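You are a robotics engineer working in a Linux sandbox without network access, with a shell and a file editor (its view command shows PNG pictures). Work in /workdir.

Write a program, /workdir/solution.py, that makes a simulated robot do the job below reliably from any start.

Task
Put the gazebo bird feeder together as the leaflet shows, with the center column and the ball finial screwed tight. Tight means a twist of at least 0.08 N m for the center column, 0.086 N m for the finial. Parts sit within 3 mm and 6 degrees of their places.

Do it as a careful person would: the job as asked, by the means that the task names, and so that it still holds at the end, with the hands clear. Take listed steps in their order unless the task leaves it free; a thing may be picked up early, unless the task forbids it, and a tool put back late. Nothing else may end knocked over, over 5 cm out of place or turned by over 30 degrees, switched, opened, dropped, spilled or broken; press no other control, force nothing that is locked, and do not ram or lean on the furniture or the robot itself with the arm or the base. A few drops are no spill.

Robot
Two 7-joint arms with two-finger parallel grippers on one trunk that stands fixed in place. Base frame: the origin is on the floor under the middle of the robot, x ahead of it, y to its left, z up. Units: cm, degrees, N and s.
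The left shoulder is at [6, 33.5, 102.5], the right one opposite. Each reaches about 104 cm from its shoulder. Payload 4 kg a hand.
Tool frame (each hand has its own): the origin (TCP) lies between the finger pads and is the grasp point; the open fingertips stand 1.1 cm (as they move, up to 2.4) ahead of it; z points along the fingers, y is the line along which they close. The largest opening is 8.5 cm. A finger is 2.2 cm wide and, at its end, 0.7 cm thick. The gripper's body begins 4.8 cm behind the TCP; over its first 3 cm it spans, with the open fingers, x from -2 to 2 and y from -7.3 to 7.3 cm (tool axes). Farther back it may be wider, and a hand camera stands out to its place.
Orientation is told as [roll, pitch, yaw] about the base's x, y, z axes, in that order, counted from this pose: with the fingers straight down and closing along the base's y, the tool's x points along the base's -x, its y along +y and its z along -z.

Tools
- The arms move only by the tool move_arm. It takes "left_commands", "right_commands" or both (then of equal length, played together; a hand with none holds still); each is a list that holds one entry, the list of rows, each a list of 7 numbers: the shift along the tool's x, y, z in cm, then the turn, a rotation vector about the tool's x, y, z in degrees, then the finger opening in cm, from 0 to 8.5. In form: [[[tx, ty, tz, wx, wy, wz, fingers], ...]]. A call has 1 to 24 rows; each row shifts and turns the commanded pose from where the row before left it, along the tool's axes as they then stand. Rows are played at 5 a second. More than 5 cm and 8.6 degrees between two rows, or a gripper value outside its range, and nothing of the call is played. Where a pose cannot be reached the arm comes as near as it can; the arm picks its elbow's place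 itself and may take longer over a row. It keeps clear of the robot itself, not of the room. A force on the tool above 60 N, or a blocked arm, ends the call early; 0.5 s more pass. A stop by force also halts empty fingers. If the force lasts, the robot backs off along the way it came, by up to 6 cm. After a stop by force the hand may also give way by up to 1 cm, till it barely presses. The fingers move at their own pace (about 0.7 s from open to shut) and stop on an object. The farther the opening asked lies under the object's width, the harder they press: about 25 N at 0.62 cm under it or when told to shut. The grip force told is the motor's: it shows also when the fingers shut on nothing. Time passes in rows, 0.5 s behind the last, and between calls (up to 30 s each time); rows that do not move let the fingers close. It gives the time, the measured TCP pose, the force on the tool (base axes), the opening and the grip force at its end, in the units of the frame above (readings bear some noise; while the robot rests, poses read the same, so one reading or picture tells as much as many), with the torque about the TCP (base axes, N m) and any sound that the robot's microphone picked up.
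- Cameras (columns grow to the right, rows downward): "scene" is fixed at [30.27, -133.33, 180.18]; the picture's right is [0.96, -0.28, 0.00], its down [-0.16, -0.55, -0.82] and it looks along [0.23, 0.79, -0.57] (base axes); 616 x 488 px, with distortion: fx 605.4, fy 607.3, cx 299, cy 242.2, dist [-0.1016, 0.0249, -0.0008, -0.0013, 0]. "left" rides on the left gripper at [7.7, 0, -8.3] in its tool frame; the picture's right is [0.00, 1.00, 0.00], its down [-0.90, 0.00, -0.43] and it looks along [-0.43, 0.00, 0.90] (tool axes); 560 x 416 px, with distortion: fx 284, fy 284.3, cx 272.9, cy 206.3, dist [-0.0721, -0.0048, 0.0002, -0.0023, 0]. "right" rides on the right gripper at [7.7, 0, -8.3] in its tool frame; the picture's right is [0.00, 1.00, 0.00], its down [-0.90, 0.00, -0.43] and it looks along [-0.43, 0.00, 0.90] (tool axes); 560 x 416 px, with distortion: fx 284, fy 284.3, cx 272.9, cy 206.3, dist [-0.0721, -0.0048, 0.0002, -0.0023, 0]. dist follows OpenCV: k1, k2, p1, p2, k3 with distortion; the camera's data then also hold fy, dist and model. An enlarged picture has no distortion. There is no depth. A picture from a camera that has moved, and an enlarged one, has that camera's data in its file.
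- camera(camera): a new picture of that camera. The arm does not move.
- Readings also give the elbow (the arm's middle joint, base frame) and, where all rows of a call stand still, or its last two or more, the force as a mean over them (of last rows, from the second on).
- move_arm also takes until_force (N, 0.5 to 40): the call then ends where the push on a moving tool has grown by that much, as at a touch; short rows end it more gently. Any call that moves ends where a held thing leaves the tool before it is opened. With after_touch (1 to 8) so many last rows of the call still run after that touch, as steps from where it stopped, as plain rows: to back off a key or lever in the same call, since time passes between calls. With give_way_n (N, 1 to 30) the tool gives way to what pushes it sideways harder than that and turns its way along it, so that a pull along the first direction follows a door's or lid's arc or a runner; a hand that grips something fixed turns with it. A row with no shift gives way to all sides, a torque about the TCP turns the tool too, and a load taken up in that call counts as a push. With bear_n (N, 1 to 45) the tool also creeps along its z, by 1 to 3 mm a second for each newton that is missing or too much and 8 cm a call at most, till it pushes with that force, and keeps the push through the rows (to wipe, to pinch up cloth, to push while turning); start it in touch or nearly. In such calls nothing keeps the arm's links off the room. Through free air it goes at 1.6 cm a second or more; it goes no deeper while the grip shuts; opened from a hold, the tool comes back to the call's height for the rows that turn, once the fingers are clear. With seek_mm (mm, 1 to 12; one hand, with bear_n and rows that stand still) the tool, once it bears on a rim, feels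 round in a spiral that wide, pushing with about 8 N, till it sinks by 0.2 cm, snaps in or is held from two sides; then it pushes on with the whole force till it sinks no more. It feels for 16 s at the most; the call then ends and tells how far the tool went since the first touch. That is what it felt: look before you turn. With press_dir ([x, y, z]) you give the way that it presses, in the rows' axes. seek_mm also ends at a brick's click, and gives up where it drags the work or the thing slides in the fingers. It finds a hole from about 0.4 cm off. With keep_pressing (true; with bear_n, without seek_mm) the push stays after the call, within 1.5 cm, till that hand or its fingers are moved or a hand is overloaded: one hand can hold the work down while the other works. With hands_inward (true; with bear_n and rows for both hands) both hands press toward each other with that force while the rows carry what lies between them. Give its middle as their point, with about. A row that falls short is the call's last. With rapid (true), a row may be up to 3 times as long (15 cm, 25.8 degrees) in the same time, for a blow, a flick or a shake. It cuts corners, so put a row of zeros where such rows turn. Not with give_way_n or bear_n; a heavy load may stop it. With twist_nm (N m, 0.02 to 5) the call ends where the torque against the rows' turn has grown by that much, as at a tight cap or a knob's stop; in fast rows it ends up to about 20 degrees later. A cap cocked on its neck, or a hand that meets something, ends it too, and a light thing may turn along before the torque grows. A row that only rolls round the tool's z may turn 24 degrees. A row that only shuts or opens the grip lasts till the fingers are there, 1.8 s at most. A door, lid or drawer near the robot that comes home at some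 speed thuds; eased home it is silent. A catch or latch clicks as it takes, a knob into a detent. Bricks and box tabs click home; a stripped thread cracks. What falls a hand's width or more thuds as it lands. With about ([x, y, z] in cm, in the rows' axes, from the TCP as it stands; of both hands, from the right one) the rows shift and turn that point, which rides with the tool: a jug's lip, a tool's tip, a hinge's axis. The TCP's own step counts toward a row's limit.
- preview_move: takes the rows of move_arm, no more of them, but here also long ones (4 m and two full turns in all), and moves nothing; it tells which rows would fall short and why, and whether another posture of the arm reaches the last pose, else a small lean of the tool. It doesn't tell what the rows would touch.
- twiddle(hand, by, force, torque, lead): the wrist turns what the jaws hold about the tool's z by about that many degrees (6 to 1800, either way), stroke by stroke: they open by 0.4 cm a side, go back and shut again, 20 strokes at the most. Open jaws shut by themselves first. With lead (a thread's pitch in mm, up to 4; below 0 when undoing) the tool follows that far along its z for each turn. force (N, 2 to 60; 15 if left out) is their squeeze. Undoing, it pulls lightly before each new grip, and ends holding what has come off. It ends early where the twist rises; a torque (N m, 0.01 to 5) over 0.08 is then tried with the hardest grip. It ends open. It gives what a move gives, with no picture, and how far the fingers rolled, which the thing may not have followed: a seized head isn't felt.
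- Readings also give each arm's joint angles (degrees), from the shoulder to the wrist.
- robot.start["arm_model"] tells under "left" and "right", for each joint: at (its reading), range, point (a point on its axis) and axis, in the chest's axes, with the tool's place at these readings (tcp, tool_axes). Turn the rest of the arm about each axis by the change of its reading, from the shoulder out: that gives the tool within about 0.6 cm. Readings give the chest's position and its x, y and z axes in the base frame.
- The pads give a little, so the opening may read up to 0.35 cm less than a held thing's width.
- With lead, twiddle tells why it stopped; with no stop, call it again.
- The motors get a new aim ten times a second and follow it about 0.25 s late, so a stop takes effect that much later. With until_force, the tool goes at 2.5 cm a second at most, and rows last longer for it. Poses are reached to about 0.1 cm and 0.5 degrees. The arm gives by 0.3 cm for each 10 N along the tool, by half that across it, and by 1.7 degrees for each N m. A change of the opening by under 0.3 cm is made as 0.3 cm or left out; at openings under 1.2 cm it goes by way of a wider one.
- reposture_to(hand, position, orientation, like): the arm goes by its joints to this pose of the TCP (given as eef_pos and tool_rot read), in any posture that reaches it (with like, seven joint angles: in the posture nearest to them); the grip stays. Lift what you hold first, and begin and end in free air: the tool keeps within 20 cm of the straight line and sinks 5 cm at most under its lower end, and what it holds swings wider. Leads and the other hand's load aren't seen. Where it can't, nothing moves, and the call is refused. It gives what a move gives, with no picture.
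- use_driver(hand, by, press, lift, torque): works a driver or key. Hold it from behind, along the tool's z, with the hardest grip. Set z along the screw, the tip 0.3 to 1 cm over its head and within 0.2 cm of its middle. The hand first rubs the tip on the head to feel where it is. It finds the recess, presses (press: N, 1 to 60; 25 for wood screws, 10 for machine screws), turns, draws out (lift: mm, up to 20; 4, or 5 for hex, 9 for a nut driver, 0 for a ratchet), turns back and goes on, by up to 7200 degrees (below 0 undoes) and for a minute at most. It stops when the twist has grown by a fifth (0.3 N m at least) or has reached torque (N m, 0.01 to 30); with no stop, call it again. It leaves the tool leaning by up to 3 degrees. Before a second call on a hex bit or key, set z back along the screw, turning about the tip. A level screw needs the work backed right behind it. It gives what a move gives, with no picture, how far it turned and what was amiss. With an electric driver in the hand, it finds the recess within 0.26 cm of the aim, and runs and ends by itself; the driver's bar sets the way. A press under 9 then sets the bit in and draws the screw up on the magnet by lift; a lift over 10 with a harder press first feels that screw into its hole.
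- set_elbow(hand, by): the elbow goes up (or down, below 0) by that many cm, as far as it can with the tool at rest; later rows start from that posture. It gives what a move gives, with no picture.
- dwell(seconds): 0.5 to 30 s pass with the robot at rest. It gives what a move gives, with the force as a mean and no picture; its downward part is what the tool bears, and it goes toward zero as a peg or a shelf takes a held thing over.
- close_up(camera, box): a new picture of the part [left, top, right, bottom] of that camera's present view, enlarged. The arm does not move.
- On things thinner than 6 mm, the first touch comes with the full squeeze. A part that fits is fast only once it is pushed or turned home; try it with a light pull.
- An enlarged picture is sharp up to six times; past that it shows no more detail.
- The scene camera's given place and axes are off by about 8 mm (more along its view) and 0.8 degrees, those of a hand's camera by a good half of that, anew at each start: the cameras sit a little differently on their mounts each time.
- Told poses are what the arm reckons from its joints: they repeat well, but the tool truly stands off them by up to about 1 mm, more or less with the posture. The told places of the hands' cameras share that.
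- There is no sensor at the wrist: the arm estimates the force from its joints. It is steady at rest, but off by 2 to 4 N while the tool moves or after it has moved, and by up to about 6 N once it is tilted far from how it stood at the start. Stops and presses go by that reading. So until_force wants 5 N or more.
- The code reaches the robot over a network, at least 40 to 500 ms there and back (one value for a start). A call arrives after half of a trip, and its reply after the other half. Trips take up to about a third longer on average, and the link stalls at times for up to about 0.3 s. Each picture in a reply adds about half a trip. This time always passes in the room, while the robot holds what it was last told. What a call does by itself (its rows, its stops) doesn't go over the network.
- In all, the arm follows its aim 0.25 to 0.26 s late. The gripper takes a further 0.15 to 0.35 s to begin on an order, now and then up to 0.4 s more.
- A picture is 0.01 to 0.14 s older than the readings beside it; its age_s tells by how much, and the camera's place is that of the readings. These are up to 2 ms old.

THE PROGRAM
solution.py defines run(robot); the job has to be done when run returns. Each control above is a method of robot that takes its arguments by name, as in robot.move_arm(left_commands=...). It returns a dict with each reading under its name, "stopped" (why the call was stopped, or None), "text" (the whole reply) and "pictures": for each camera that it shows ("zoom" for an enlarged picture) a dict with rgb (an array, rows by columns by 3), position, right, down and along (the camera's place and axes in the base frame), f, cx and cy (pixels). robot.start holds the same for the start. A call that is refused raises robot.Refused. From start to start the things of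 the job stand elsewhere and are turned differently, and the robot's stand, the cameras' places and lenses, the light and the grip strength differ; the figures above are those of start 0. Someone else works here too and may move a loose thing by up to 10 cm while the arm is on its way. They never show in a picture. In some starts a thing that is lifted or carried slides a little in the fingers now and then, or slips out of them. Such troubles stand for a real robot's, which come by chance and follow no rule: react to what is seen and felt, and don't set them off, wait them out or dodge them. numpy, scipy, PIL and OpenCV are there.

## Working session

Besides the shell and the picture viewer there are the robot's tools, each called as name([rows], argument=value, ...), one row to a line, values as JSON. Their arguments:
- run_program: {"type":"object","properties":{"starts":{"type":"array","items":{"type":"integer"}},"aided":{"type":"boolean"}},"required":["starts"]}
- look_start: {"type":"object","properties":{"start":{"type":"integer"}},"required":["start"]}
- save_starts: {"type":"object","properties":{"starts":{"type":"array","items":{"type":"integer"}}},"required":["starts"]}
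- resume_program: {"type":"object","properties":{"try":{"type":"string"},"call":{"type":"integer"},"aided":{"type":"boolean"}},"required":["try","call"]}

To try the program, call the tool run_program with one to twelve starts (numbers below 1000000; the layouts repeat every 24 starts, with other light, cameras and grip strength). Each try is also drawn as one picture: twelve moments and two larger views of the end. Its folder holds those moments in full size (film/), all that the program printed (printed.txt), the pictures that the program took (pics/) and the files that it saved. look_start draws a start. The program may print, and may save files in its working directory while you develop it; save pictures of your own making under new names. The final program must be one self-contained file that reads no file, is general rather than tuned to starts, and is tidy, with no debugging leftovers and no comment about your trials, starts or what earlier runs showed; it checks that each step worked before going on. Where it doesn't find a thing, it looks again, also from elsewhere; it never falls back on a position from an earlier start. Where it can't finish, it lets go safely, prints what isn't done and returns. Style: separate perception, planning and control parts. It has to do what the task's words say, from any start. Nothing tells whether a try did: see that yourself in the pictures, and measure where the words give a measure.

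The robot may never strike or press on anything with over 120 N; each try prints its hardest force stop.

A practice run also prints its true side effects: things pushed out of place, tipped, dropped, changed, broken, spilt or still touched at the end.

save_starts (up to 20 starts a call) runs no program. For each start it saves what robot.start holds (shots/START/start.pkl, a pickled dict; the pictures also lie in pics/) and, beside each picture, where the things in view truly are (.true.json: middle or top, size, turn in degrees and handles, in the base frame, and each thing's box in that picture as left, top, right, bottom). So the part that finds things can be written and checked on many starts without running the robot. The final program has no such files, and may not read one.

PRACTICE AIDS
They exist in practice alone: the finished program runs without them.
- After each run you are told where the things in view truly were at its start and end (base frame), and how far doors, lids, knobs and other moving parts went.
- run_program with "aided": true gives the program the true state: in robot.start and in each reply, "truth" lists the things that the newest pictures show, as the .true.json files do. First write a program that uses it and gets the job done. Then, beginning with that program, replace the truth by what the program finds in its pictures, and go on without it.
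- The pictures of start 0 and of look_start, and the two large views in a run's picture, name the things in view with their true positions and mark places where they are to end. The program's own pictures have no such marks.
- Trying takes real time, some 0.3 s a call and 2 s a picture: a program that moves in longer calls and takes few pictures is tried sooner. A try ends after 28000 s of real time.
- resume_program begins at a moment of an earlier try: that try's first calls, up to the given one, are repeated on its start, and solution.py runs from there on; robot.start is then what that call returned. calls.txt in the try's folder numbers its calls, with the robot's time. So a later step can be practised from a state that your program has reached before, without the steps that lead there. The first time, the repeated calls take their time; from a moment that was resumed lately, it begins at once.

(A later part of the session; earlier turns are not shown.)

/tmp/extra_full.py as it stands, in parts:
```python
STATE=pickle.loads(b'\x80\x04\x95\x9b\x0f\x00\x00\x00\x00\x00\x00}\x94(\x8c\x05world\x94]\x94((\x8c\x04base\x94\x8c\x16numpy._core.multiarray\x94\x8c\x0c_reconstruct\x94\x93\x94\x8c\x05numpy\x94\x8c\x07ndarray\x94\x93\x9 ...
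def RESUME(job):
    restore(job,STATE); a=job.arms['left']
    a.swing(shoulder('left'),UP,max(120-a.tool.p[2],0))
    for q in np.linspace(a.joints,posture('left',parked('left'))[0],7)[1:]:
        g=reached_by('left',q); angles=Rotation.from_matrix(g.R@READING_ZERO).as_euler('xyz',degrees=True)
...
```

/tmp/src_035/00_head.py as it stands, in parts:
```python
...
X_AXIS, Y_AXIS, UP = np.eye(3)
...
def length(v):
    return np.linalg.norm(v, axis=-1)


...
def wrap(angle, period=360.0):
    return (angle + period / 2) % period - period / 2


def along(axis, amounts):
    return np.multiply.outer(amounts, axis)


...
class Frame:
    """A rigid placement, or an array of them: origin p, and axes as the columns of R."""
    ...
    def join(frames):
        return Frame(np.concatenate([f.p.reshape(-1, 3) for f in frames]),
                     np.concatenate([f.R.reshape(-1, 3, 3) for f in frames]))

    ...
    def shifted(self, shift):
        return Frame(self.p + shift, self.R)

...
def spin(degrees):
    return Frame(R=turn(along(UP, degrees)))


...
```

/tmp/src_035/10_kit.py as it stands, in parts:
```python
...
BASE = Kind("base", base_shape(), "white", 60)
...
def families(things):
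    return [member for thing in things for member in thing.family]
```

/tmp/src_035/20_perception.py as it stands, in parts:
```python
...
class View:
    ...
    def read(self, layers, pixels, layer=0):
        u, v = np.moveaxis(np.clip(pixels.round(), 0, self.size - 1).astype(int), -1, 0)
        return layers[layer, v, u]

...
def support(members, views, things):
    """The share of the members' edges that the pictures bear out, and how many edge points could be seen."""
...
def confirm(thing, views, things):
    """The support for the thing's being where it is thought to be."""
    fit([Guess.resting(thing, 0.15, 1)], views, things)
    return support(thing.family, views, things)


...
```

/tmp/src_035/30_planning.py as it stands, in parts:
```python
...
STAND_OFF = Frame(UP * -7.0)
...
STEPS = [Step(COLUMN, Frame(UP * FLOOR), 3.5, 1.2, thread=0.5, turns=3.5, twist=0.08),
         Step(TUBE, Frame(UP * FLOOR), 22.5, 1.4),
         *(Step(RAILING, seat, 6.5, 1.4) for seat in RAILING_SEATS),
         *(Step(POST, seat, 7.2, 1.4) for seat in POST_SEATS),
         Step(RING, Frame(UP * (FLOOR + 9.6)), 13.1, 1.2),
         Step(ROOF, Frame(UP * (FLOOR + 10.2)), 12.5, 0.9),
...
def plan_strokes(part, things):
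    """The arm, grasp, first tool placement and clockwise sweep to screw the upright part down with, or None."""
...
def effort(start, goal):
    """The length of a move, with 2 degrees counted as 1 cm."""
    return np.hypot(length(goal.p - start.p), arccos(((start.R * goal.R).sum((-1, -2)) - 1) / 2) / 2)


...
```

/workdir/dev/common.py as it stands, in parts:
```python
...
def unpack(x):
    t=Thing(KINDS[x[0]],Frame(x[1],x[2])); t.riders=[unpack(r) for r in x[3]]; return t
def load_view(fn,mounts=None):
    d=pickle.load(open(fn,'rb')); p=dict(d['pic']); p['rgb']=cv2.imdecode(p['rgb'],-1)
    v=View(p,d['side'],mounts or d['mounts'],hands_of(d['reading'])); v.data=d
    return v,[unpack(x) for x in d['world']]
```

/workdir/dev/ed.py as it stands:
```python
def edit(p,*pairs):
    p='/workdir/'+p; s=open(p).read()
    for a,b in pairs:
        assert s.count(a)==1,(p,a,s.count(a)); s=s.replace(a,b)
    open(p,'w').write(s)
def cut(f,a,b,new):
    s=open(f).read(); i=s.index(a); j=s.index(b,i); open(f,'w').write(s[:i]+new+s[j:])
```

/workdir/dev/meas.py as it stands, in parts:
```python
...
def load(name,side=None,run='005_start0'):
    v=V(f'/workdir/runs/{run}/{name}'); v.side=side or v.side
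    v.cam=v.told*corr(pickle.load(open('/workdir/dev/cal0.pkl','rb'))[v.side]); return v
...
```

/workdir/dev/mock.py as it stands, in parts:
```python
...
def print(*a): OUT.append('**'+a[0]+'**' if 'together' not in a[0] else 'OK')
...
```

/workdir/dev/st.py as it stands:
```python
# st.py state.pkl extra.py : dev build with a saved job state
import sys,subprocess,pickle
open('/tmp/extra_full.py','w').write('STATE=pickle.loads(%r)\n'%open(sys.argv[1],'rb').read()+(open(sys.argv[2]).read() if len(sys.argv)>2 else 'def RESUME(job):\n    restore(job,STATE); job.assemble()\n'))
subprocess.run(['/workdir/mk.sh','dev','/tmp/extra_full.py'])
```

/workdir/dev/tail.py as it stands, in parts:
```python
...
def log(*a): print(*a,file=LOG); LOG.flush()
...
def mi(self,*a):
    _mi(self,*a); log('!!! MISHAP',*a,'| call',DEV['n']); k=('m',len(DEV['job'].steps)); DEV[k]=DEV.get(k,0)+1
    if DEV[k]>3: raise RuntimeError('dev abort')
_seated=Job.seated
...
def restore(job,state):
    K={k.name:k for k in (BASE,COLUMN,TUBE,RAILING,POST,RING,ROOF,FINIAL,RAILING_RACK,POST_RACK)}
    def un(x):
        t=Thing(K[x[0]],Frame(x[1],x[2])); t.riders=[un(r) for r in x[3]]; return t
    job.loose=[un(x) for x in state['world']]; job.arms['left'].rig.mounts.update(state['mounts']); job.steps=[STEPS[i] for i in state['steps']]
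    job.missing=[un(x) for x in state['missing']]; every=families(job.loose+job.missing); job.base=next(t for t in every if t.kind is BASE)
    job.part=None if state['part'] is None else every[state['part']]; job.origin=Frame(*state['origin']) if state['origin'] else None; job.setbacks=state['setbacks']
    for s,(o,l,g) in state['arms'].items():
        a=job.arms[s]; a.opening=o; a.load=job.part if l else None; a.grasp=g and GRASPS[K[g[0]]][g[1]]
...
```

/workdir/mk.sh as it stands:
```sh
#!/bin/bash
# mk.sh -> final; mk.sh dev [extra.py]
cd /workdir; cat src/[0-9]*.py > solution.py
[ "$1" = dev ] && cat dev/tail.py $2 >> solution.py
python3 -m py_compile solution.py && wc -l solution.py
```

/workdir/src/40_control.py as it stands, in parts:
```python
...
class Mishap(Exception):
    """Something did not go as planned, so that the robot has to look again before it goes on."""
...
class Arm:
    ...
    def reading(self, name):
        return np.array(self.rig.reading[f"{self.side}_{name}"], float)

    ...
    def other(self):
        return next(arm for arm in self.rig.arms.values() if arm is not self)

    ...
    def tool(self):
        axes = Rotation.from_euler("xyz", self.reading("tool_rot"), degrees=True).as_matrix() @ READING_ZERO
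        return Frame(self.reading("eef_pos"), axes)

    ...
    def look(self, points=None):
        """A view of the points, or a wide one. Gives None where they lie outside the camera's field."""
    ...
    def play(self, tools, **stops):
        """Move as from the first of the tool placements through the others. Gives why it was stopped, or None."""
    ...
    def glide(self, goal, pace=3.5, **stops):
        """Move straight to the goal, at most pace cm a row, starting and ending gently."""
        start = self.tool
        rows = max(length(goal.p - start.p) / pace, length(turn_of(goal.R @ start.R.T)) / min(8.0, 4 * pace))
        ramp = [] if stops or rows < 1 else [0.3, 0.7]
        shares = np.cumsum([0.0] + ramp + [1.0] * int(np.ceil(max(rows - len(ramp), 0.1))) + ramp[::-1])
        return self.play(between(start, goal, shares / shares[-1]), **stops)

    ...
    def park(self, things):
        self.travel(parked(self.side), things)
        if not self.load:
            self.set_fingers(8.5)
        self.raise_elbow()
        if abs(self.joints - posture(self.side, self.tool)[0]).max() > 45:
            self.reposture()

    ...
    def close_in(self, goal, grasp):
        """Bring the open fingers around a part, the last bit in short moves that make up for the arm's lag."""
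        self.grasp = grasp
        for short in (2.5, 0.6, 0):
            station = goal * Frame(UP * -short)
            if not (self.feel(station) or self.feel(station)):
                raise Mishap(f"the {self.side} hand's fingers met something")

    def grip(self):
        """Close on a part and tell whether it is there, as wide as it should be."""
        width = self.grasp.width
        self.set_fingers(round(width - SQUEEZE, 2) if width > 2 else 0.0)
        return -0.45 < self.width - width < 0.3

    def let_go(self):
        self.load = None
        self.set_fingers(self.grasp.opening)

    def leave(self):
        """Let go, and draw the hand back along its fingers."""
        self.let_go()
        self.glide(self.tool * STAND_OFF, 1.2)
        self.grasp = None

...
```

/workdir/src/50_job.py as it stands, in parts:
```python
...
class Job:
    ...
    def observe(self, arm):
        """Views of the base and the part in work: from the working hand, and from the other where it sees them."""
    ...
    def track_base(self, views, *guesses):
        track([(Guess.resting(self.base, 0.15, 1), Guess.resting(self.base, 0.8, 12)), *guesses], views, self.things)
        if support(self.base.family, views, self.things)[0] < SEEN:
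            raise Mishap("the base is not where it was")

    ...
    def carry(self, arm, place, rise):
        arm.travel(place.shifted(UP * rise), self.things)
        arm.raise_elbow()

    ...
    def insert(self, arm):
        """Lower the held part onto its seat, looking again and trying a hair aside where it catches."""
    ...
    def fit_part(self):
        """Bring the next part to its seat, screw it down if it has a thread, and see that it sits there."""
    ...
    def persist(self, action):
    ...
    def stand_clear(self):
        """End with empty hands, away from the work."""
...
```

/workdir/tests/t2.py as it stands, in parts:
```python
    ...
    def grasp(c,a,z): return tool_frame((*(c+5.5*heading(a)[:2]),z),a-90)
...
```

View /workdir/runs/035_start120/film.png

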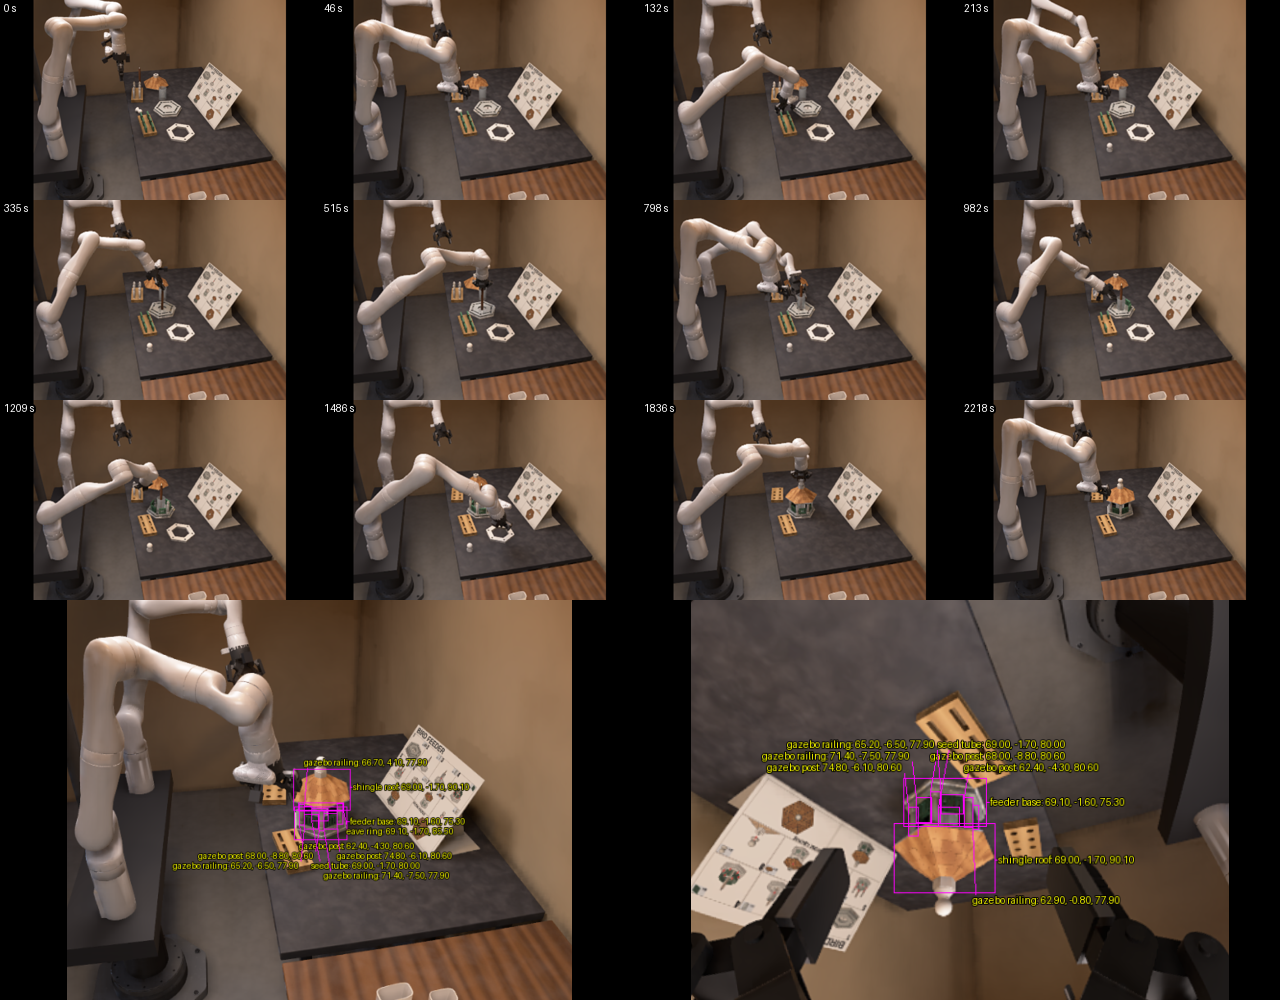

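```bash
cd /workdir
cat dev/x_tq.py; for r in 129 120; do grep -n "^# fit_part seed" runs/035_start$r/log.txt | head -1;  python3 - $r <<'E'
import re,sys
L=open(f'/workdir/runs/035_start{sys.argv[1]}/log.txt').read()
seg=L.split('# screw')[1].split('# fit_part')[0]
print([round(float(x)) for x in re.findall(r'track base \[[^\]]*\] yaw (\S+)',seg)],[round(float(x),2) for x in re.findall(r'INSPECT [\w ]+ \[\S+ \S+ (\S+)\]',seg)],re.findall(r' ([lr]) 12r \[[^\]]*\] (\S+) F \[([^\]]*)\].* g (\S+) (\d\d) ',seg)[-3:])
import pickle,glob
c=[int(x) for x in re.findall(r'^(\d+) +look',seg,re.M)]
print('true yaw',[next((t['yaw'] for t in pickle.load(open(f'/workdir/runs/035_start{sys.argv[1]}/v{n:04d}.pkl','rb'))['truth'] if t['name']=='feeder base'),None) for n in c[1::2]])
E
done
```

```text
def RESUME(job):
    restore(job,STATE); DEV["quiet"]=1
    col=job.base.riders[0]; side,grasp,hold,sweep=plan_strokes(col,job.things); arm=job.arms[side]; arm.opening=grasp.opening
    arm.other.park(job.things); job.carry(arm,Frame(col.frame.p)*spin(-sweep)*hold*STAND_OFF,0); job.part=col
    def tz(): return round(float(arm.reading('wrist_torque')[2]),3)
    def dw(s): arm.rig.call('dwell',seconds=s); return tz()
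    def ready(new):
        if new:
            if arm.grasp: arm.leave()
            job.track_base(job.observe(arm)); axis=Frame(col.frame.p); arm.close_in(axis*spin(-sweep)*hold,grasp); DEV['f']=axis*spin(np.linspace(0,-sweep,13))*hold
        forth=DEV['f']; arm.play(Frame.join([arm.tool,forth[:int(effort(arm.tool,forth).argmin())+1][::-1]]))
        if length(arm.tool.p-forth[0].p)>0.2: arm.glide(forth[0])
        return Frame.join([forth[0],forth[1:].shifted(UP*-0.2)])
    print('rest',[dw(.5) for _ in range(5)],[dw(5) for _ in range(4)])
    for k in range(8):
        way=ready(k%3==0); a=dw(3); arm.grip(); b=dw(3); arm.play(way); row=[tz(),dw(.5),dw(2),dw(5)]; f=arm.reading('contact_force'); arm.let_go(); print(a,b,row,tz(),dw(2),dw(5),(f-arm.reading('contact_force')).round(1))
    for th in (.06,.1,.15,.22):
        out={0:[],1:[]}
        for k in range(8):
            way=ready(k==0)
            if k%2: arm.grip()
            arm.play(way,twist_nm=th); out[k%2].append(int(effort(arm.tool,way).argmin())); arm.let_go()
        print(th,out)
    arm.leave()
269:# fit_part seed tube | call 199 real 402
[8, 8, 5, -18, -25] [0.4, 0.12, -0.09, -0.04, -0.07] [('r', '-30/29.8/-0.4', '-2. -3.  4.', '1.53', '28'), ('r', '-30/30.3/0.3', ' 0. -0.  1.', '1.56', '28'), ('r', '-30/30.3/-0.2', '-0. -1.  2.', '1.6', '28')]
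true yaw [-172.0, -172.0, -175.0, 102.0, -25.0]
307:# fit_part seed tube | call 235 real 453
[10, 5, -4, -27, -50, -62] [0.39, 0.16, 0.0, -0.01, 0.03, 0.03] [('r', '-15/30.2/0.0', '-2. -0.  0.', '1.55', '22'), ('r', '-15/30.0/-0.1', '-1. -1. -2.', '1.59', '23'), ('r', '-15/29.8/0.0', '-3. -1.  1.', '1.55', '23')]
true yaw [-170.0, -175.0, 176.0, 93.0, -50.0, -122.0]
```

```bash
cd /workdir && cat > dev/x_tq2.py <<'E'
def RESUME(job):
    restore(job,STATE); DEV["quiet"]=1
    col=job.base.riders[0]; side,grasp,hold,sweep=plan_strokes(col,job.things); arm=job.arms[side]; arm.opening=grasp.opening
    arm.other.park(job.things); job.carry(arm,Frame(col.frame.p)*spin(-sweep)*hold*STAND_OFF,0); job.part=col
    F=lambda: arm.reading('contact_force')
    def yaw():
        arm.look(job.base.skin); return next((t['yaw'] for t in DEV['truth'] if t['name']=='feeder base'),np.nan)
    def ready(new):
        if new:
            if arm.grasp: arm.leave()
            job.track_base(job.observe(arm)); axis=Frame(col.frame.p); arm.close_in(axis*spin(-sweep)*hold,grasp); DEV['f']=axis*spin(np.linspace(0,-sweep,13))*hold
        forth=DEV['f']; arm.play(Frame.join([arm.tool,forth[:int(effort(arm.tool,forth).argmin())+1][::-1]]))
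        if length(arm.tool.p-forth[0].p)>0.2: arm.glide(forth[0])
        return forth
    for k in range(3):
        ready(k==0); arm.grip(); t=arm.tool; row=[(0,F()[2])]
        for i in range(1,6):
            arm.play(Frame.join([t,t.shifted(UP*-0.12),t.shifted(UP*-0.25)])); row.append((round(float(t.p[2]-arm.tool.p[2]),2),F()[2]))
            if F()[2]>40: break
        print('push',' '.join(f'{a}:{b:.0f}' for a,b in row),'grip',arm.reading('grip_force')); arm.let_go()
    for down in (0,0.2,0.5):
        out=[]
        for k in range(5):
            f=ready(k%3==0); y=yaw(); arm.grip(); arm.play(Frame.join([f[0],f[1:].shifted(UP*-down)])); e=F(); tz=arm.reading('wrist_torque')[2]; arm.let_go()
            out.append(f"{wrap(yaw()-y):.0f}deg/{(e-F())[2]:.0f}N/{tz-arm.reading('wrist_torque')[2]:.2f}")
        print('down',down,*out)
    for th in (.15,.2,.25,.3,.35,.4):
        out={0:[],1:[]}
        for k in range(12):
            f=ready(k%6==0); way=Frame.join([f[0],f[1:].shifted(UP*-0.2)])
            if k%2: arm.grip()
            arm.play(way,twist_nm=th); out[k%2].append(int(effort(arm.tool,way).argmin())); arm.let_go()
        print(th,out)
    arm.leave()
E
python3 dev/st.py runs/035_start120/s0235.pkl dev/x_tq2.py
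```

```text
2157 solution.py
```

resume_program(try="035_start120", call=235, aided=true)

```text
start 120: the program ran to its end; ended at 1536 s after 471 calls; force stops 0; side effects: none; picture: runs/036_start120/film.png
truly, at the start (base frame, cm): feeder base middle [74.7, -1.3, 75.3], turned 176.0 degrees; gazebo post middle [54.4, 23.5, 80.0], turned -98.0 degrees; gazebo post middle [53.8, 19.1, 80.0], turned -98.0 degrees; gazebo post middle [53.2, 14.7, 80.0], turned -98.0 degrees; shingle roof middle [73.4, 36.1, 78.7], turned -88.0 degrees; gazebo post middle [58.6, 22.9, 80.0], turned -98.0 degrees; gazebo post middle [58.0, 18.5, 80.0], turned -98.0 degrees; gazebo post middle [57.4, 14.2, 80.0], turned -98.0 degrees; eave ring middle [76.8, -27.2, 74.7], turned 37.0 degrees; seed tube middle [74.1, 13.5, 78.8], turned 118.0 degrees; gazebo railing middle [55.1, -10.7, 77.3], turned -86.0 degrees; gazebo railing middle [55.5, -16.9, 77.3], turned -86.0 degrees; gazebo railing middle [55.9, -23.1, 77.3], turned -86.0 degrees; gazebo railing middle [59.5, -10.4, 77.3], turned -86.0 degrees; gazebo railing middle [59.9, -16.6, 77.3], turned -86.0 degrees; gazebo railing middle [60.3, -22.8, 77.3], turned -86.0 degrees
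truly, at the end (base frame, cm): feeder base middle [66.9, 0.0, 75.3], turned -108.0 degrees; gazebo post middle [54.4, 23.5, 80.0], turned -98.0 degrees; gazebo post middle [53.8, 19.1, 80.0], turned -98.0 degrees; gazebo post middle [53.2, 14.7, 80.0], turned -98.0 degrees; shingle roof middle [73.4, 36.1, 78.7], turned -88.0 degrees; gazebo post middle [58.6, 22.9, 80.0], turned -98.0 degrees; gazebo post middle [58.0, 18.5, 80.0], turned -98.0 degrees; gazebo post middle [57.3, 14.2, 80.0], turned -98.0 degrees; eave ring middle [76.8, -27.2, 74.7], turned 37.0 degrees; seed tube middle [74.1, 13.5, 78.8], turned 118.0 degrees; gazebo railing middle [53.3, -11.1, 77.3], turned -79.0 degrees; gazebo railing middle [54.4, -17.2, 77.3], turned -79.0 degrees; gazebo railing middle [55.6, -23.2, 77.3], turned -79.0 degrees; gazebo railing middle [57.7, -10.3, 77.3], turned -80.0 degrees; gazebo railing middle [58.8, -16.3, 77.3], turned -80.0 degrees; gazebo railing middle [59.9, -22.4, 77.3], turned -79.0 degrees
push 0:-2 0.0:1 0.0:4 0.01:7 0.01:10 0.01:12 grip 23.0
push 0:-2 0.0:0 0.0:4 0.0:7 0.01:10 0.01:12 grip 22.8
push 0:-3 0.0:1 0.0:4 0.01:7 0.01:10 0.03:13 grip 22.6
down 0 -12deg/1N/0.17 -13deg/0N/0.04 -28deg/-1N/0.16 -9deg/0N/0.05 -20deg/0N/0.02
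down 0.2 0deg/3N/0.04 -8deg/2N/0.02 -17deg/2N/-0.01 -5deg/1N/-0.22 -7deg/0N/0.02
down 0.5 -2deg/4N/0.04 -10deg/4N/0.01 -16deg/3N/0.10 -5deg/4N/0.00 -17deg/4N/0.11
0.15 {0: [1, 12, 2, 8, 0, 8], 1: [1, 0, 6, 0, 12, 2]}
0.2 {0: [12, 12, 1, 1, 12, 12], 1: [1, 12, 2, 2, 2, 9]}
0.25 {0: [12, 1, 12, 5, 12, 12], 1: [12, 12, 2, 11, 12, 6]}
0.3 {0: [12, 12, 10, 12, 12, 12], 1: [3, 11, 12, 6, 12, 4]}
0.35 {0: [2, 12, 12, 12, 12, 12], 1: [12, 12, 12, 7, 12, 12]}
0.4 {0: [12, 12, 12, 12, 12, 12], 1: [12, 8, 12, 12, 12, 12]}
```

```bash
cd /workdir && python3 - <<'E'
s=open('dev/x_tq2.py').read().split("    for k in range(3):\n        ready(k==0)")[0]
s+='''    for k in range(2):
        ready(k==0); arm.grip(); t=arm.tool; row=[(0,F()[2])]
        for i in range(1,14):
            arm.play(Frame.join([t,t.shifted(UP*-0.15),t.shifted(UP*-0.3)])); row.append((round(float(t.p[2]-arm.tool.p[2]),2),F()[2]))
            if F()[2]>40 or row[-1][0]>0.7: break
        print('push',' '.join(f'{a}:{b:.0f}' for a,b in row),'grip',arm.reading('grip_force'))
        arm.play(Frame.join([t,t.shifted(UP*F()[2]/24),t.shifted(UP*F()[2]/12)])); arm.let_go()
    for k,down in enumerate((0.6,0.6,0.6,1,1,1,1,1)):
        f=ready(k%3==0); y=yaw(); arm.grip(); z0=F()[2]; t=arm.tool
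        arm.play(t.shifted(along(UP,np.linspace(0,-down,5)))); a=(arm.tool.p[2],F()[2])
        arm.play(f); b=(arm.tool.p[2],F()[2]); arm.let_go(); z1=F()[2]; slip=np.radians(90+wrap(yaw()-y))*.8
        Fm=(a[1]+b[1]-z0-z1)/2; dz=a[0]-b[0]
        print(f'down {down} F {a[1]-z0:.1f}->{b[1]-z1:.1f} sank {dz:.2f} of slip {slip:.2f}, on release {b[0]-arm.tool.p[2]:.2f} => torque {Fm*slip/dz*.008:.3f}')
    arm.leave()
'''
open('dev/x_tq3.py','w').write(s)
E
python3 dev/st.py runs/035_start120/s0235.pkl dev/x_tq3.py
```

```text
2151 solution.py
```

resume_program(try="035_start120", call=235, aided=true)

```text
start 120: the program ran to its end; ended at 748 s after 117 calls; force stops 0; side effects: none; picture: runs/037_start120/film.png
truly, at the start (base frame, cm): feeder base middle [74.7, -1.3, 75.3], turned 176.0 degrees; gazebo post middle [54.4, 23.5, 80.0], turned -98.0 degrees; gazebo post middle [53.8, 19.1, 80.0], turned -98.0 degrees; gazebo post middle [53.2, 14.7, 80.0], turned -98.0 degrees; shingle roof middle [73.4, 36.1, 78.7], turned -88.0 degrees; gazebo post middle [58.6, 22.9, 80.0], turned -98.0 degrees; gazebo post middle [58.0, 18.5, 80.0], turned -98.0 degrees; gazebo post middle [57.4, 14.2, 80.0], turned -98.0 degrees; eave ring middle [76.8, -27.2, 74.7], turned 37.0 degrees; seed tube middle [74.1, 13.5, 78.8], turned 118.0 degrees; gazebo railing middle [55.1, -10.7, 77.3], turned -86.0 degrees; gazebo railing middle [55.5, -16.9, 77.3], turned -86.0 degrees; gazebo railing middle [55.9, -23.1, 77.3], turned -86.0 degrees; gazebo railing middle [59.5, -10.4, 77.3], turned -86.0 degrees; gazebo railing middle [59.9, -16.6, 77.3], turned -86.0 degrees; gazebo railing middle [60.3, -22.8, 77.3], turned -86.0 degrees
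truly, at the end (base frame, cm): feeder base middle [69.1, -1.9, 75.3], turned -134.0 degrees; gazebo post middle [54.4, 23.5, 80.0], turned -98.0 degrees; gazebo post middle [53.8, 19.1, 80.0], turned -98.0 degrees; gazebo post middle [53.2, 14.7, 80.0], turned -98.0 degrees; shingle roof middle [73.4, 36.1, 78.7], turned -88.0 degrees; gazebo post middle [58.6, 22.9, 80.0], turned -98.0 degrees; gazebo post middle [58.0, 18.5, 80.0], turned -98.0 degrees; gazebo post middle [57.3, 14.2, 80.0], turned -98.0 degrees; eave ring middle [76.8, -27.2, 74.7], turned 37.0 degrees; seed tube middle [74.1, 13.5, 78.8], turned 118.0 degrees; gazebo railing middle [55.1, -10.7, 77.3], turned -86.0 degrees; gazebo railing middle [55.5, -16.9, 77.3], turned -86.0 degrees; gazebo railing middle [55.9, -23.1, 77.3], turned -86.0 degrees; gazebo railing middle [59.5, -10.4, 77.3], turned -86.0 degrees; gazebo railing middle [59.9, -16.6, 77.3], turned -86.0 degrees; gazebo railing middle [60.3, -22.8, 77.3], turned -86.0 degrees
push 0:-2 0.0:2 0.0:6 0.01:9 0.01:12 0.52:10 0.52:13 1.12:10 grip 22.3
push 0:-3 0.01:1 0.01:4 0.01:8 0.01:11 0.15:13 0.78:9 grip 22.8
down 0.6 F 7.2->4.6 sank 0.20 of slip 1.20, on release 0.00 => torque 0.283
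down 0.6 F 7.8->2.6 sank 0.23 of slip 1.24, on release 0.35 => torque 0.225
down 0.6 F 7.1->2.1 sank 0.23 of slip 1.21, on release 0.35 => torque 0.194
down 1 F 12.4->4.6 sank 0.54 of slip 1.24, on release 0.00 => torque 0.156
down 1 F 11.8->4.2 sank 0.47 of slip 1.24, on release -0.01 => torque 0.169
down 1 F 11.9->4.7 sank 0.46 of slip 1.26, on release 0.00 => torque 0.181
down 1 F 12.6->4.5 sank 0.56 of slip 1.24, on release 0.00 => torque 0.152
down 1 F 10.8->5.0 sank 0.49 of slip 1.24, on release 0.00 => torque 0.160
```

```bash
cd /workdir
python3 - <<'E'
import sys; sys.path.insert(0,'dev')
from ed import *
edit('dev/tail.py',("    for s,(o,l,g) in state['arms'].items():","    job.strays={t for t in job.loose if t is job.part}; job.fitted=dict(zip(job.base.riders,STEPS))\n    for s,(o,l,g) in state['arms'].items():"),("DEV[k]>3","DEV[k]>6"))
E
for r in 72 76; do grep -E "INJECT drop|^# recover|MISHAP" runs/026_start$r/log.txt | tail -9 | cut -c1-110; echo; done
```

```text
INJECT drop eave ring [ 69.58   1.41 105.69] yaw -17.3 lean [-0.2  0.4] share 0.80 | call 1013
!!! MISHAP the eave ring slipped out of the fingers | call 1015
# recover | call 1015 real 2261
INJECT drop roof [73.35 36.08 77.42] yaw 31.5 lean [-0.  -0.3] share 0.00 | call 1137
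!!! MISHAP the roof slipped out of the fingers | call 1139
# recover | call 1139 real 2542
INJECT drop finial [ 59.15 -23.49  88.07] yaw -1.6 lean [-0.2 -0.3] share 0.28 | call 1210
!!! MISHAP the finial slipped out of the fingers | call 1212
# recover | call 1212 real 2724

# recover | call 971 real 2285
INJECT drop roof [70.8  17.29 98.86] yaw 28.8 lean [0.4 0.1] share 0.45 | call 1048
!!! MISHAP the roof slipped out of the fingers | call 1050
# recover | call 1050 real 2467
!!! MISHAP the roof does not go into its seat | call 1181
# recover | call 1181 real 3029
!!! MISHAP the roof met something on its way down | call 1199
# recover | call 1199 real 3108
!!! MISHAP there is no room to put the roof down | call 1212
```

```bash
cd /workdir && cat > /tmp/x.py <<'E'
def RESUME(job):
    restore(job,STATE); first=[1]
    def act():
        if first: first.pop(); raise Mishap('it slipped')
        job.fit_part()
    try:
        job.persist(act)
        while len(job.steps)>1: job.persist(job.fit_part)
        print('done but finial')
    except Mishap as m: print('stopped',m)
    job.stand_clear()
E
python3 dev/st.py runs/026_start72/s1015.pkl /tmp/x.py
```

```text
2135 solution.py
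```

resume_program(try="026_start72", call=1015, aided=true)

```text
start 72: the simulator could not run this start; take another
```

```bash
cd /workdir; ls runs | tail -3; ls runs/038* 2>/dev/null | head; python3 dev/st.py runs/026_start76/s1050.pkl /tmp/x.py
```

```text
036_start120
037_start120
038_start72
log.txt
printed.txt
solution.py
2135 solution.py
```

resume_program(try="026_start76", call=1050, aided=true)

```text
start 76: the program ran to its end; ended at 3264 s after 210 calls; force stops 0; side effects: feeder roof is still touched; picture: runs/039_start76/film.png
truly, at the start (base frame, cm): feeder base middle [73.2, 0.0, 75.3], turned -82.0 degrees; gazebo post middle [55.8, 26.7, 80.0], turned -103.0 degrees; gazebo post middle [54.9, 22.4, 80.0], turned -103.0 degrees; gazebo post middle [53.9, 18.1, 80.0], turned -103.0 degrees; shingle roof middle [76.6, 27.8, 78.7], turned 91.0 degrees; gazebo post middle [59.9, 25.7, 80.0], turned -103.0 degrees; gazebo post middle [59.0, 21.5, 80.0], turned -103.0 degrees; gazebo post middle [58.0, 17.2, 80.0], turned -103.0 degrees; eave ring middle [78.5, -26.7, 74.7], turned 174.0 degrees; seed tube middle [54.8, 7.8, 78.8], turned -76.0 degrees; gazebo railing middle [54.3, -13.3, 77.3], turned -87.0 degrees; gazebo railing middle [54.6, -19.5, 77.3], turned -87.0 degrees; gazebo railing middle [54.9, -25.7, 77.3], turned -87.0 degrees; gazebo railing middle [58.7, -13.1, 77.3], turned -87.0 degrees; gazebo railing middle [59.0, -19.3, 77.3], turned -87.0 degrees; gazebo railing middle [59.3, -25.5, 77.3], turned -87.0 degrees
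truly, at the end (base frame, cm): feeder base middle [66.7, -0.4, 75.3], turned 80.0 degrees; gazebo post middle [73.3, 2.0, 80.6], turned -83.0 degrees; gazebo post middle [71.9, -5.4, 80.6], turned -119.0 degrees; gazebo post middle [65.1, -7.8, 80.6], turned -112.0 degrees; shingle roof middle [51.9, 33.9, 107.1], turned -167.0 degrees; gazebo post middle [67.9, 6.7, 80.6], turned -89.0 degrees; gazebo post middle [60.9, 3.9, 80.6], turned -119.0 degrees; gazebo post middle [59.6, -3.2, 80.6], turned -127.0 degrees; eave ring middle [66.1, -1.2, 86.1], turned 20.0 degrees; seed tube middle [66.6, -0.4, 80.0], turned -70.0 degrees; gazebo railing middle [64.5, 5.5, 77.9], turned 19.0 degrees; gazebo railing middle [62.6, -5.2, 77.9], turned -40.0 degrees; gazebo railing middle [72.8, -1.5, 77.9], turned -101.0 degrees; gazebo railing middle [68.7, -6.3, 77.9], turned 20.0 degrees; gazebo railing middle [60.5, 0.6, 77.9], turned -100.0 degrees; gazebo railing middle [70.7, 4.3, 77.9], turned 140.0 degrees
Looking again, as it slipped.
Looking again, as the roof met something on its way down.
Looking again, as the base is nowhere to be seen.
Looking again, as the base is nowhere to be seen.
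Looking again, as the base is nowhere to be seen.
Looking again, as the base is nowhere to be seen.
", line 2079, in g
    out=f(self,*a,**k)
  File "solution.py", line 1700, in take_stock
    raise Mishap(f"the {self.missing[0].kind.name} is nowhere to be seen")
          ~~~~~~^^^^^^^^^^^^^^^^^^^^^^^^^^^^^^^^^^^^^^^^^^^^^^^^^^^^^^^^^^
  File "solution.py", line 2088, in mi
    if DEV[k]>6: raise RuntimeError('dev abort')
                 ^^^^^^^^^^^^^^^^^^^^^^^^^^^^^^^
RuntimeError: dev abort
```

```bash
cd /workdir && cat runs/038_start72/printed.txt; wc -l runs/038_start72/log.txt; grep -E "^#|MISHAP|fallen|confirm|find " runs/038_start72/log.txt | cut -c1-150 | tail -14; tail -2 runs/038_start72/log.txt | cut -c1-200; echo; grep -E "MISHAP|fallen|(confirm|find) base" runs/039_start76/log.txt | cut -c1-140 | head -8; python3 - <<'E'
exec(open('/workdir/dev/common.py').read())
import re
# support of top-layer riders at every recorded recovery
for run in sorted(glob.glob('/workdir/runs/026*')+glob.glob('/workdir/runs/03[05]*')):
    L=open(run+'/log.txt').read(); out=[]
    for m in re.finditer(r'# recover \| call (\d+)',L):
        s=pickle.load(open(f"{run}/s{int(m[1]):04d}.pkl",'rb')); loose=[unpack(x) for x in s['world']]
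        base=next((t for t in loose if t.kind is BASE),None); seg=L[m.end():].split('# take_stock')[0]
        ns=[int(x) for x in re.findall(r'^(\d+) +look',seg,re.M)][:6]
        if not base or not base.riders or not ns: continue
        views=[load_view(f'{run}/v{n:04d}.pkl',s['mounts'])[0] for n in ns]; things=families(loose); b=confirm(base,views,things)[0]
        top=[support([p],views,things) for p in base.riders if p.kind is base.riders[-1].kind]
        out.append(f"{base.riders[-1].kind.name.split()[-1][:3]} {b:.2f}:%.2f/%d"%min(top))
    if out: print(run[-6:],'; '.join(out))
E
```

```text
0 runs/038_start72/log.txt

!!! MISHAP it slipped | call 0
  confirm base [66.7  -0.43 73.8 ] yaw 20.0 lean [-0.  0.] 0.65/4733 ERR [-0.   -0.03 -0.2 ] yaw 0.0 truetilt 0
  fallen roof [74.55 14.99 74.64] yaw 44.4 lean [1.7 7.8] tilt 8 sup 0.73 ERR [-0.01  0.03 -0.01] yaw -0.6 truetilt 9 | call 29
  fallen roof [74.63 14.96 74.65] yaw 44.3 lean [1.7 8.1] tilt 8 sup 0.86 ERR [ 0.07  0.02 -0.  ] yaw -0.7 truetilt 9 | call 66
!!! MISHAP the roof met something on its way down | call 85
  confirm base [66.74 -0.41 73.78] yaw 20.1 lean [-0.  0.] 0.42/2979 ERR [ 0.04 -0.01 -0.22] yaw 0.1 truetilt 0
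  confirm base [66.72 -0.4  73.83] yaw -39.9 lean [-0. -0.] 0.42/2978 ERR [ 0.02 -0.01 -0.17] yaw 0.1 truetilt 0
  confirm base [66.72 -0.4  73.83] yaw 20.2 lean [-0. -0.] 0.42/2982 ERR [ 0.02 -0.   -0.17] yaw 0.2 truetilt 0
tart72 col 0.83:0.79/731; tub 0.78:0.50/631; rai 0.70:0.52/376; rai 0.62:0.45/498; pos 0.59:0.66/267; pos 0.60:0.67/263; pos 0.35:0.10/248; rin 0.51:0.51/1488; roo 0.69:0.70/1568
tart73 col 0.84:0.81/771; tub 0.79:0.60/632; rai 0.70:0.46/450; rai 0.66:0.46/414; pos 0.64:0.66/325; pos 0.65:0.68/286; pos 0.65:0.67/273; pos 0.63:0.64/321; pos 0.63:0.69/326; pos 0.63:0.63/306
tart74 col 0.83:0.78/767; tub 0.77:0.53/644; rai 0.71:0.42/419; rai 0.69:0.45/457; rai 0.62:0.44/457; pos 0.61:0.69/338; pos 0.60:0.43/187; rin 0.64:0.90/1344; rin 0.64:0.90/1614; rin 0.62:0.89/1615
tart76 col 0.83:0.82/758; col 0.82:0.81/758; tub 0.78:0.55/641; rai 0.70:0.55/456; rai 0.66:0.48/451; pos 0.64:0.68/304; pos 0.61:0.61/240; rin 0.66:0.89/1347; rin 0.66:0.50/30; rin 0.65:0.18/17
tart78 col 0.75:0.86/591; tub 0.80:0.57/572; rai 0.72:0.51/413; rai 0.69:0.51/414; rai 0.68:0.50/412; rai 0.70:0.51/409
tart80 col 0.81:0.81/687; tub 0.77:0.58/560; rai 0.70:0.52/436; rai 0.65:0.46/411; pos 0.66:0.73/277; pos 0.64:0.66/297; pos 0.64:0.61/297; pos 0.63:0.63/295
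art104 rin 0.71:0.91/1410
tart99 col 0.82:0.81/729
art103 rin 0.66:0.89/1568
art120 col 0.83:0.82/725; pos 0.61:0.64/302
art127 col 0.84:0.78/698
```

```bash
cd /workdir && cat mk.sh && wc -l src/*.py && grep -n "SEEN" src/*.py && grep -n "def lost_rider" -A32 src/*.py
```

```text
#!/bin/bash
# mk.sh -> final; mk.sh dev [extra.py]
cd /workdir; cat src/[0-9]*.py > solution.py
[ "$1" = dev ] && cat dev/tail.py $2 >> solution.py
python3 -m py_compile solution.py && wc -l solution.py
  250 src/00_head.py
  172 src/10_kit.py
  426 src/20_perception.py
  523 src/30_planning.py
  231 src/40_control.py
  424 src/50_job.py
 2026 total
src/50_job.py:8:SEEN = 0.45
src/50_job.py:93:            if self.may_have_fallen(thing) or share < SEEN and (count > 30 or thing is self.part):
src/50_job.py:125:            if share >= SEEN:
src/50_job.py:137:        if find_fallen(part, start, hints, views, self.things) < SEEN:
src/50_job.py:152:        if support(self.base.family, views, self.things)[0] < SEEN:
src/50_job.py:192:        if support(carrier.family, views, self.things)[0] < SEEN:
src/50_job.py:106:    def lost_rider(self, views):
src/50_job.py-107-        """The part in work if it has left its rack, or one of those fitted last that has left its seat, or None."""
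src/50_job.py-108-        if self.part and self.part not in self.loose and support([self.part], views, self.things)[0] < 0.3:
src/50_job.py-109-            return self.part
src/50_job.py-110-        for part in [part for part in self.base.riders if part.kind is self.base.riders[-1].kind]:
src/50_job.py-111-            share, count = support([part], views, self.things)
src/50_job.py-112-            if share < 0.2 and count > 100:
src/50_job.py-113-                return part
src/50_job.py-114-        return None
src/50_job.py-115-
src/50_job.py-116-    def may_have_fallen(self, thing):
src/50_job.py-117-        return thing in self.strays and thing is not self.base and (thing is self.part or thing in self.missing)
src/50_job.py-118-
src/50_job.py-119-    def find_missing(self, views):
src/50_job.py-120-        for thing in sorted(self.missing, key=lambda thing: (self.may_have_fallen(thing), -len(thing.skin))):
src/50_job.py-121-            last_seen = thing.frame
src/50_job.py-122-            share = find(thing, views, self.things)
src/50_job.py-123-            if self.may_have_fallen(thing):
src/50_job.py-124-                share = self.trace(thing, last_seen, views)
src/50_job.py-125-            if share >= SEEN:
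src/50_job.py-126-                self.missing.remove(thing)
src/50_job.py-127-                self.loose.append(thing)
src/50_job.py-128-            else:
src/50_job.py-129-                thing.move_to(last_seen)
src/50_job.py-130-        return not self.missing
src/50_job.py-131-
src/50_job.py-132-    def trace(self, part, start, views):
src/50_job.py-133-        """Find out how a part has landed: roughly from the views, and then from close by. Gives its support."""
src/50_job.py-134-        hints, overviews = [part.frame, start], views[::len(LOOKOUTS[0])]
src/50_job.py-135-        if part is self.part:
src/50_job.py-136-            hints += [self.origin, self.seat, self.seat.shifted(UP * self.step.thread)]
src/50_job.py-137-        if find_fallen(part, start, hints, views, self.things) < SEEN:
src/50_job.py-138-            part.move_to(start.shifted(UP * -headroom(part.kind.shape, start)))
```

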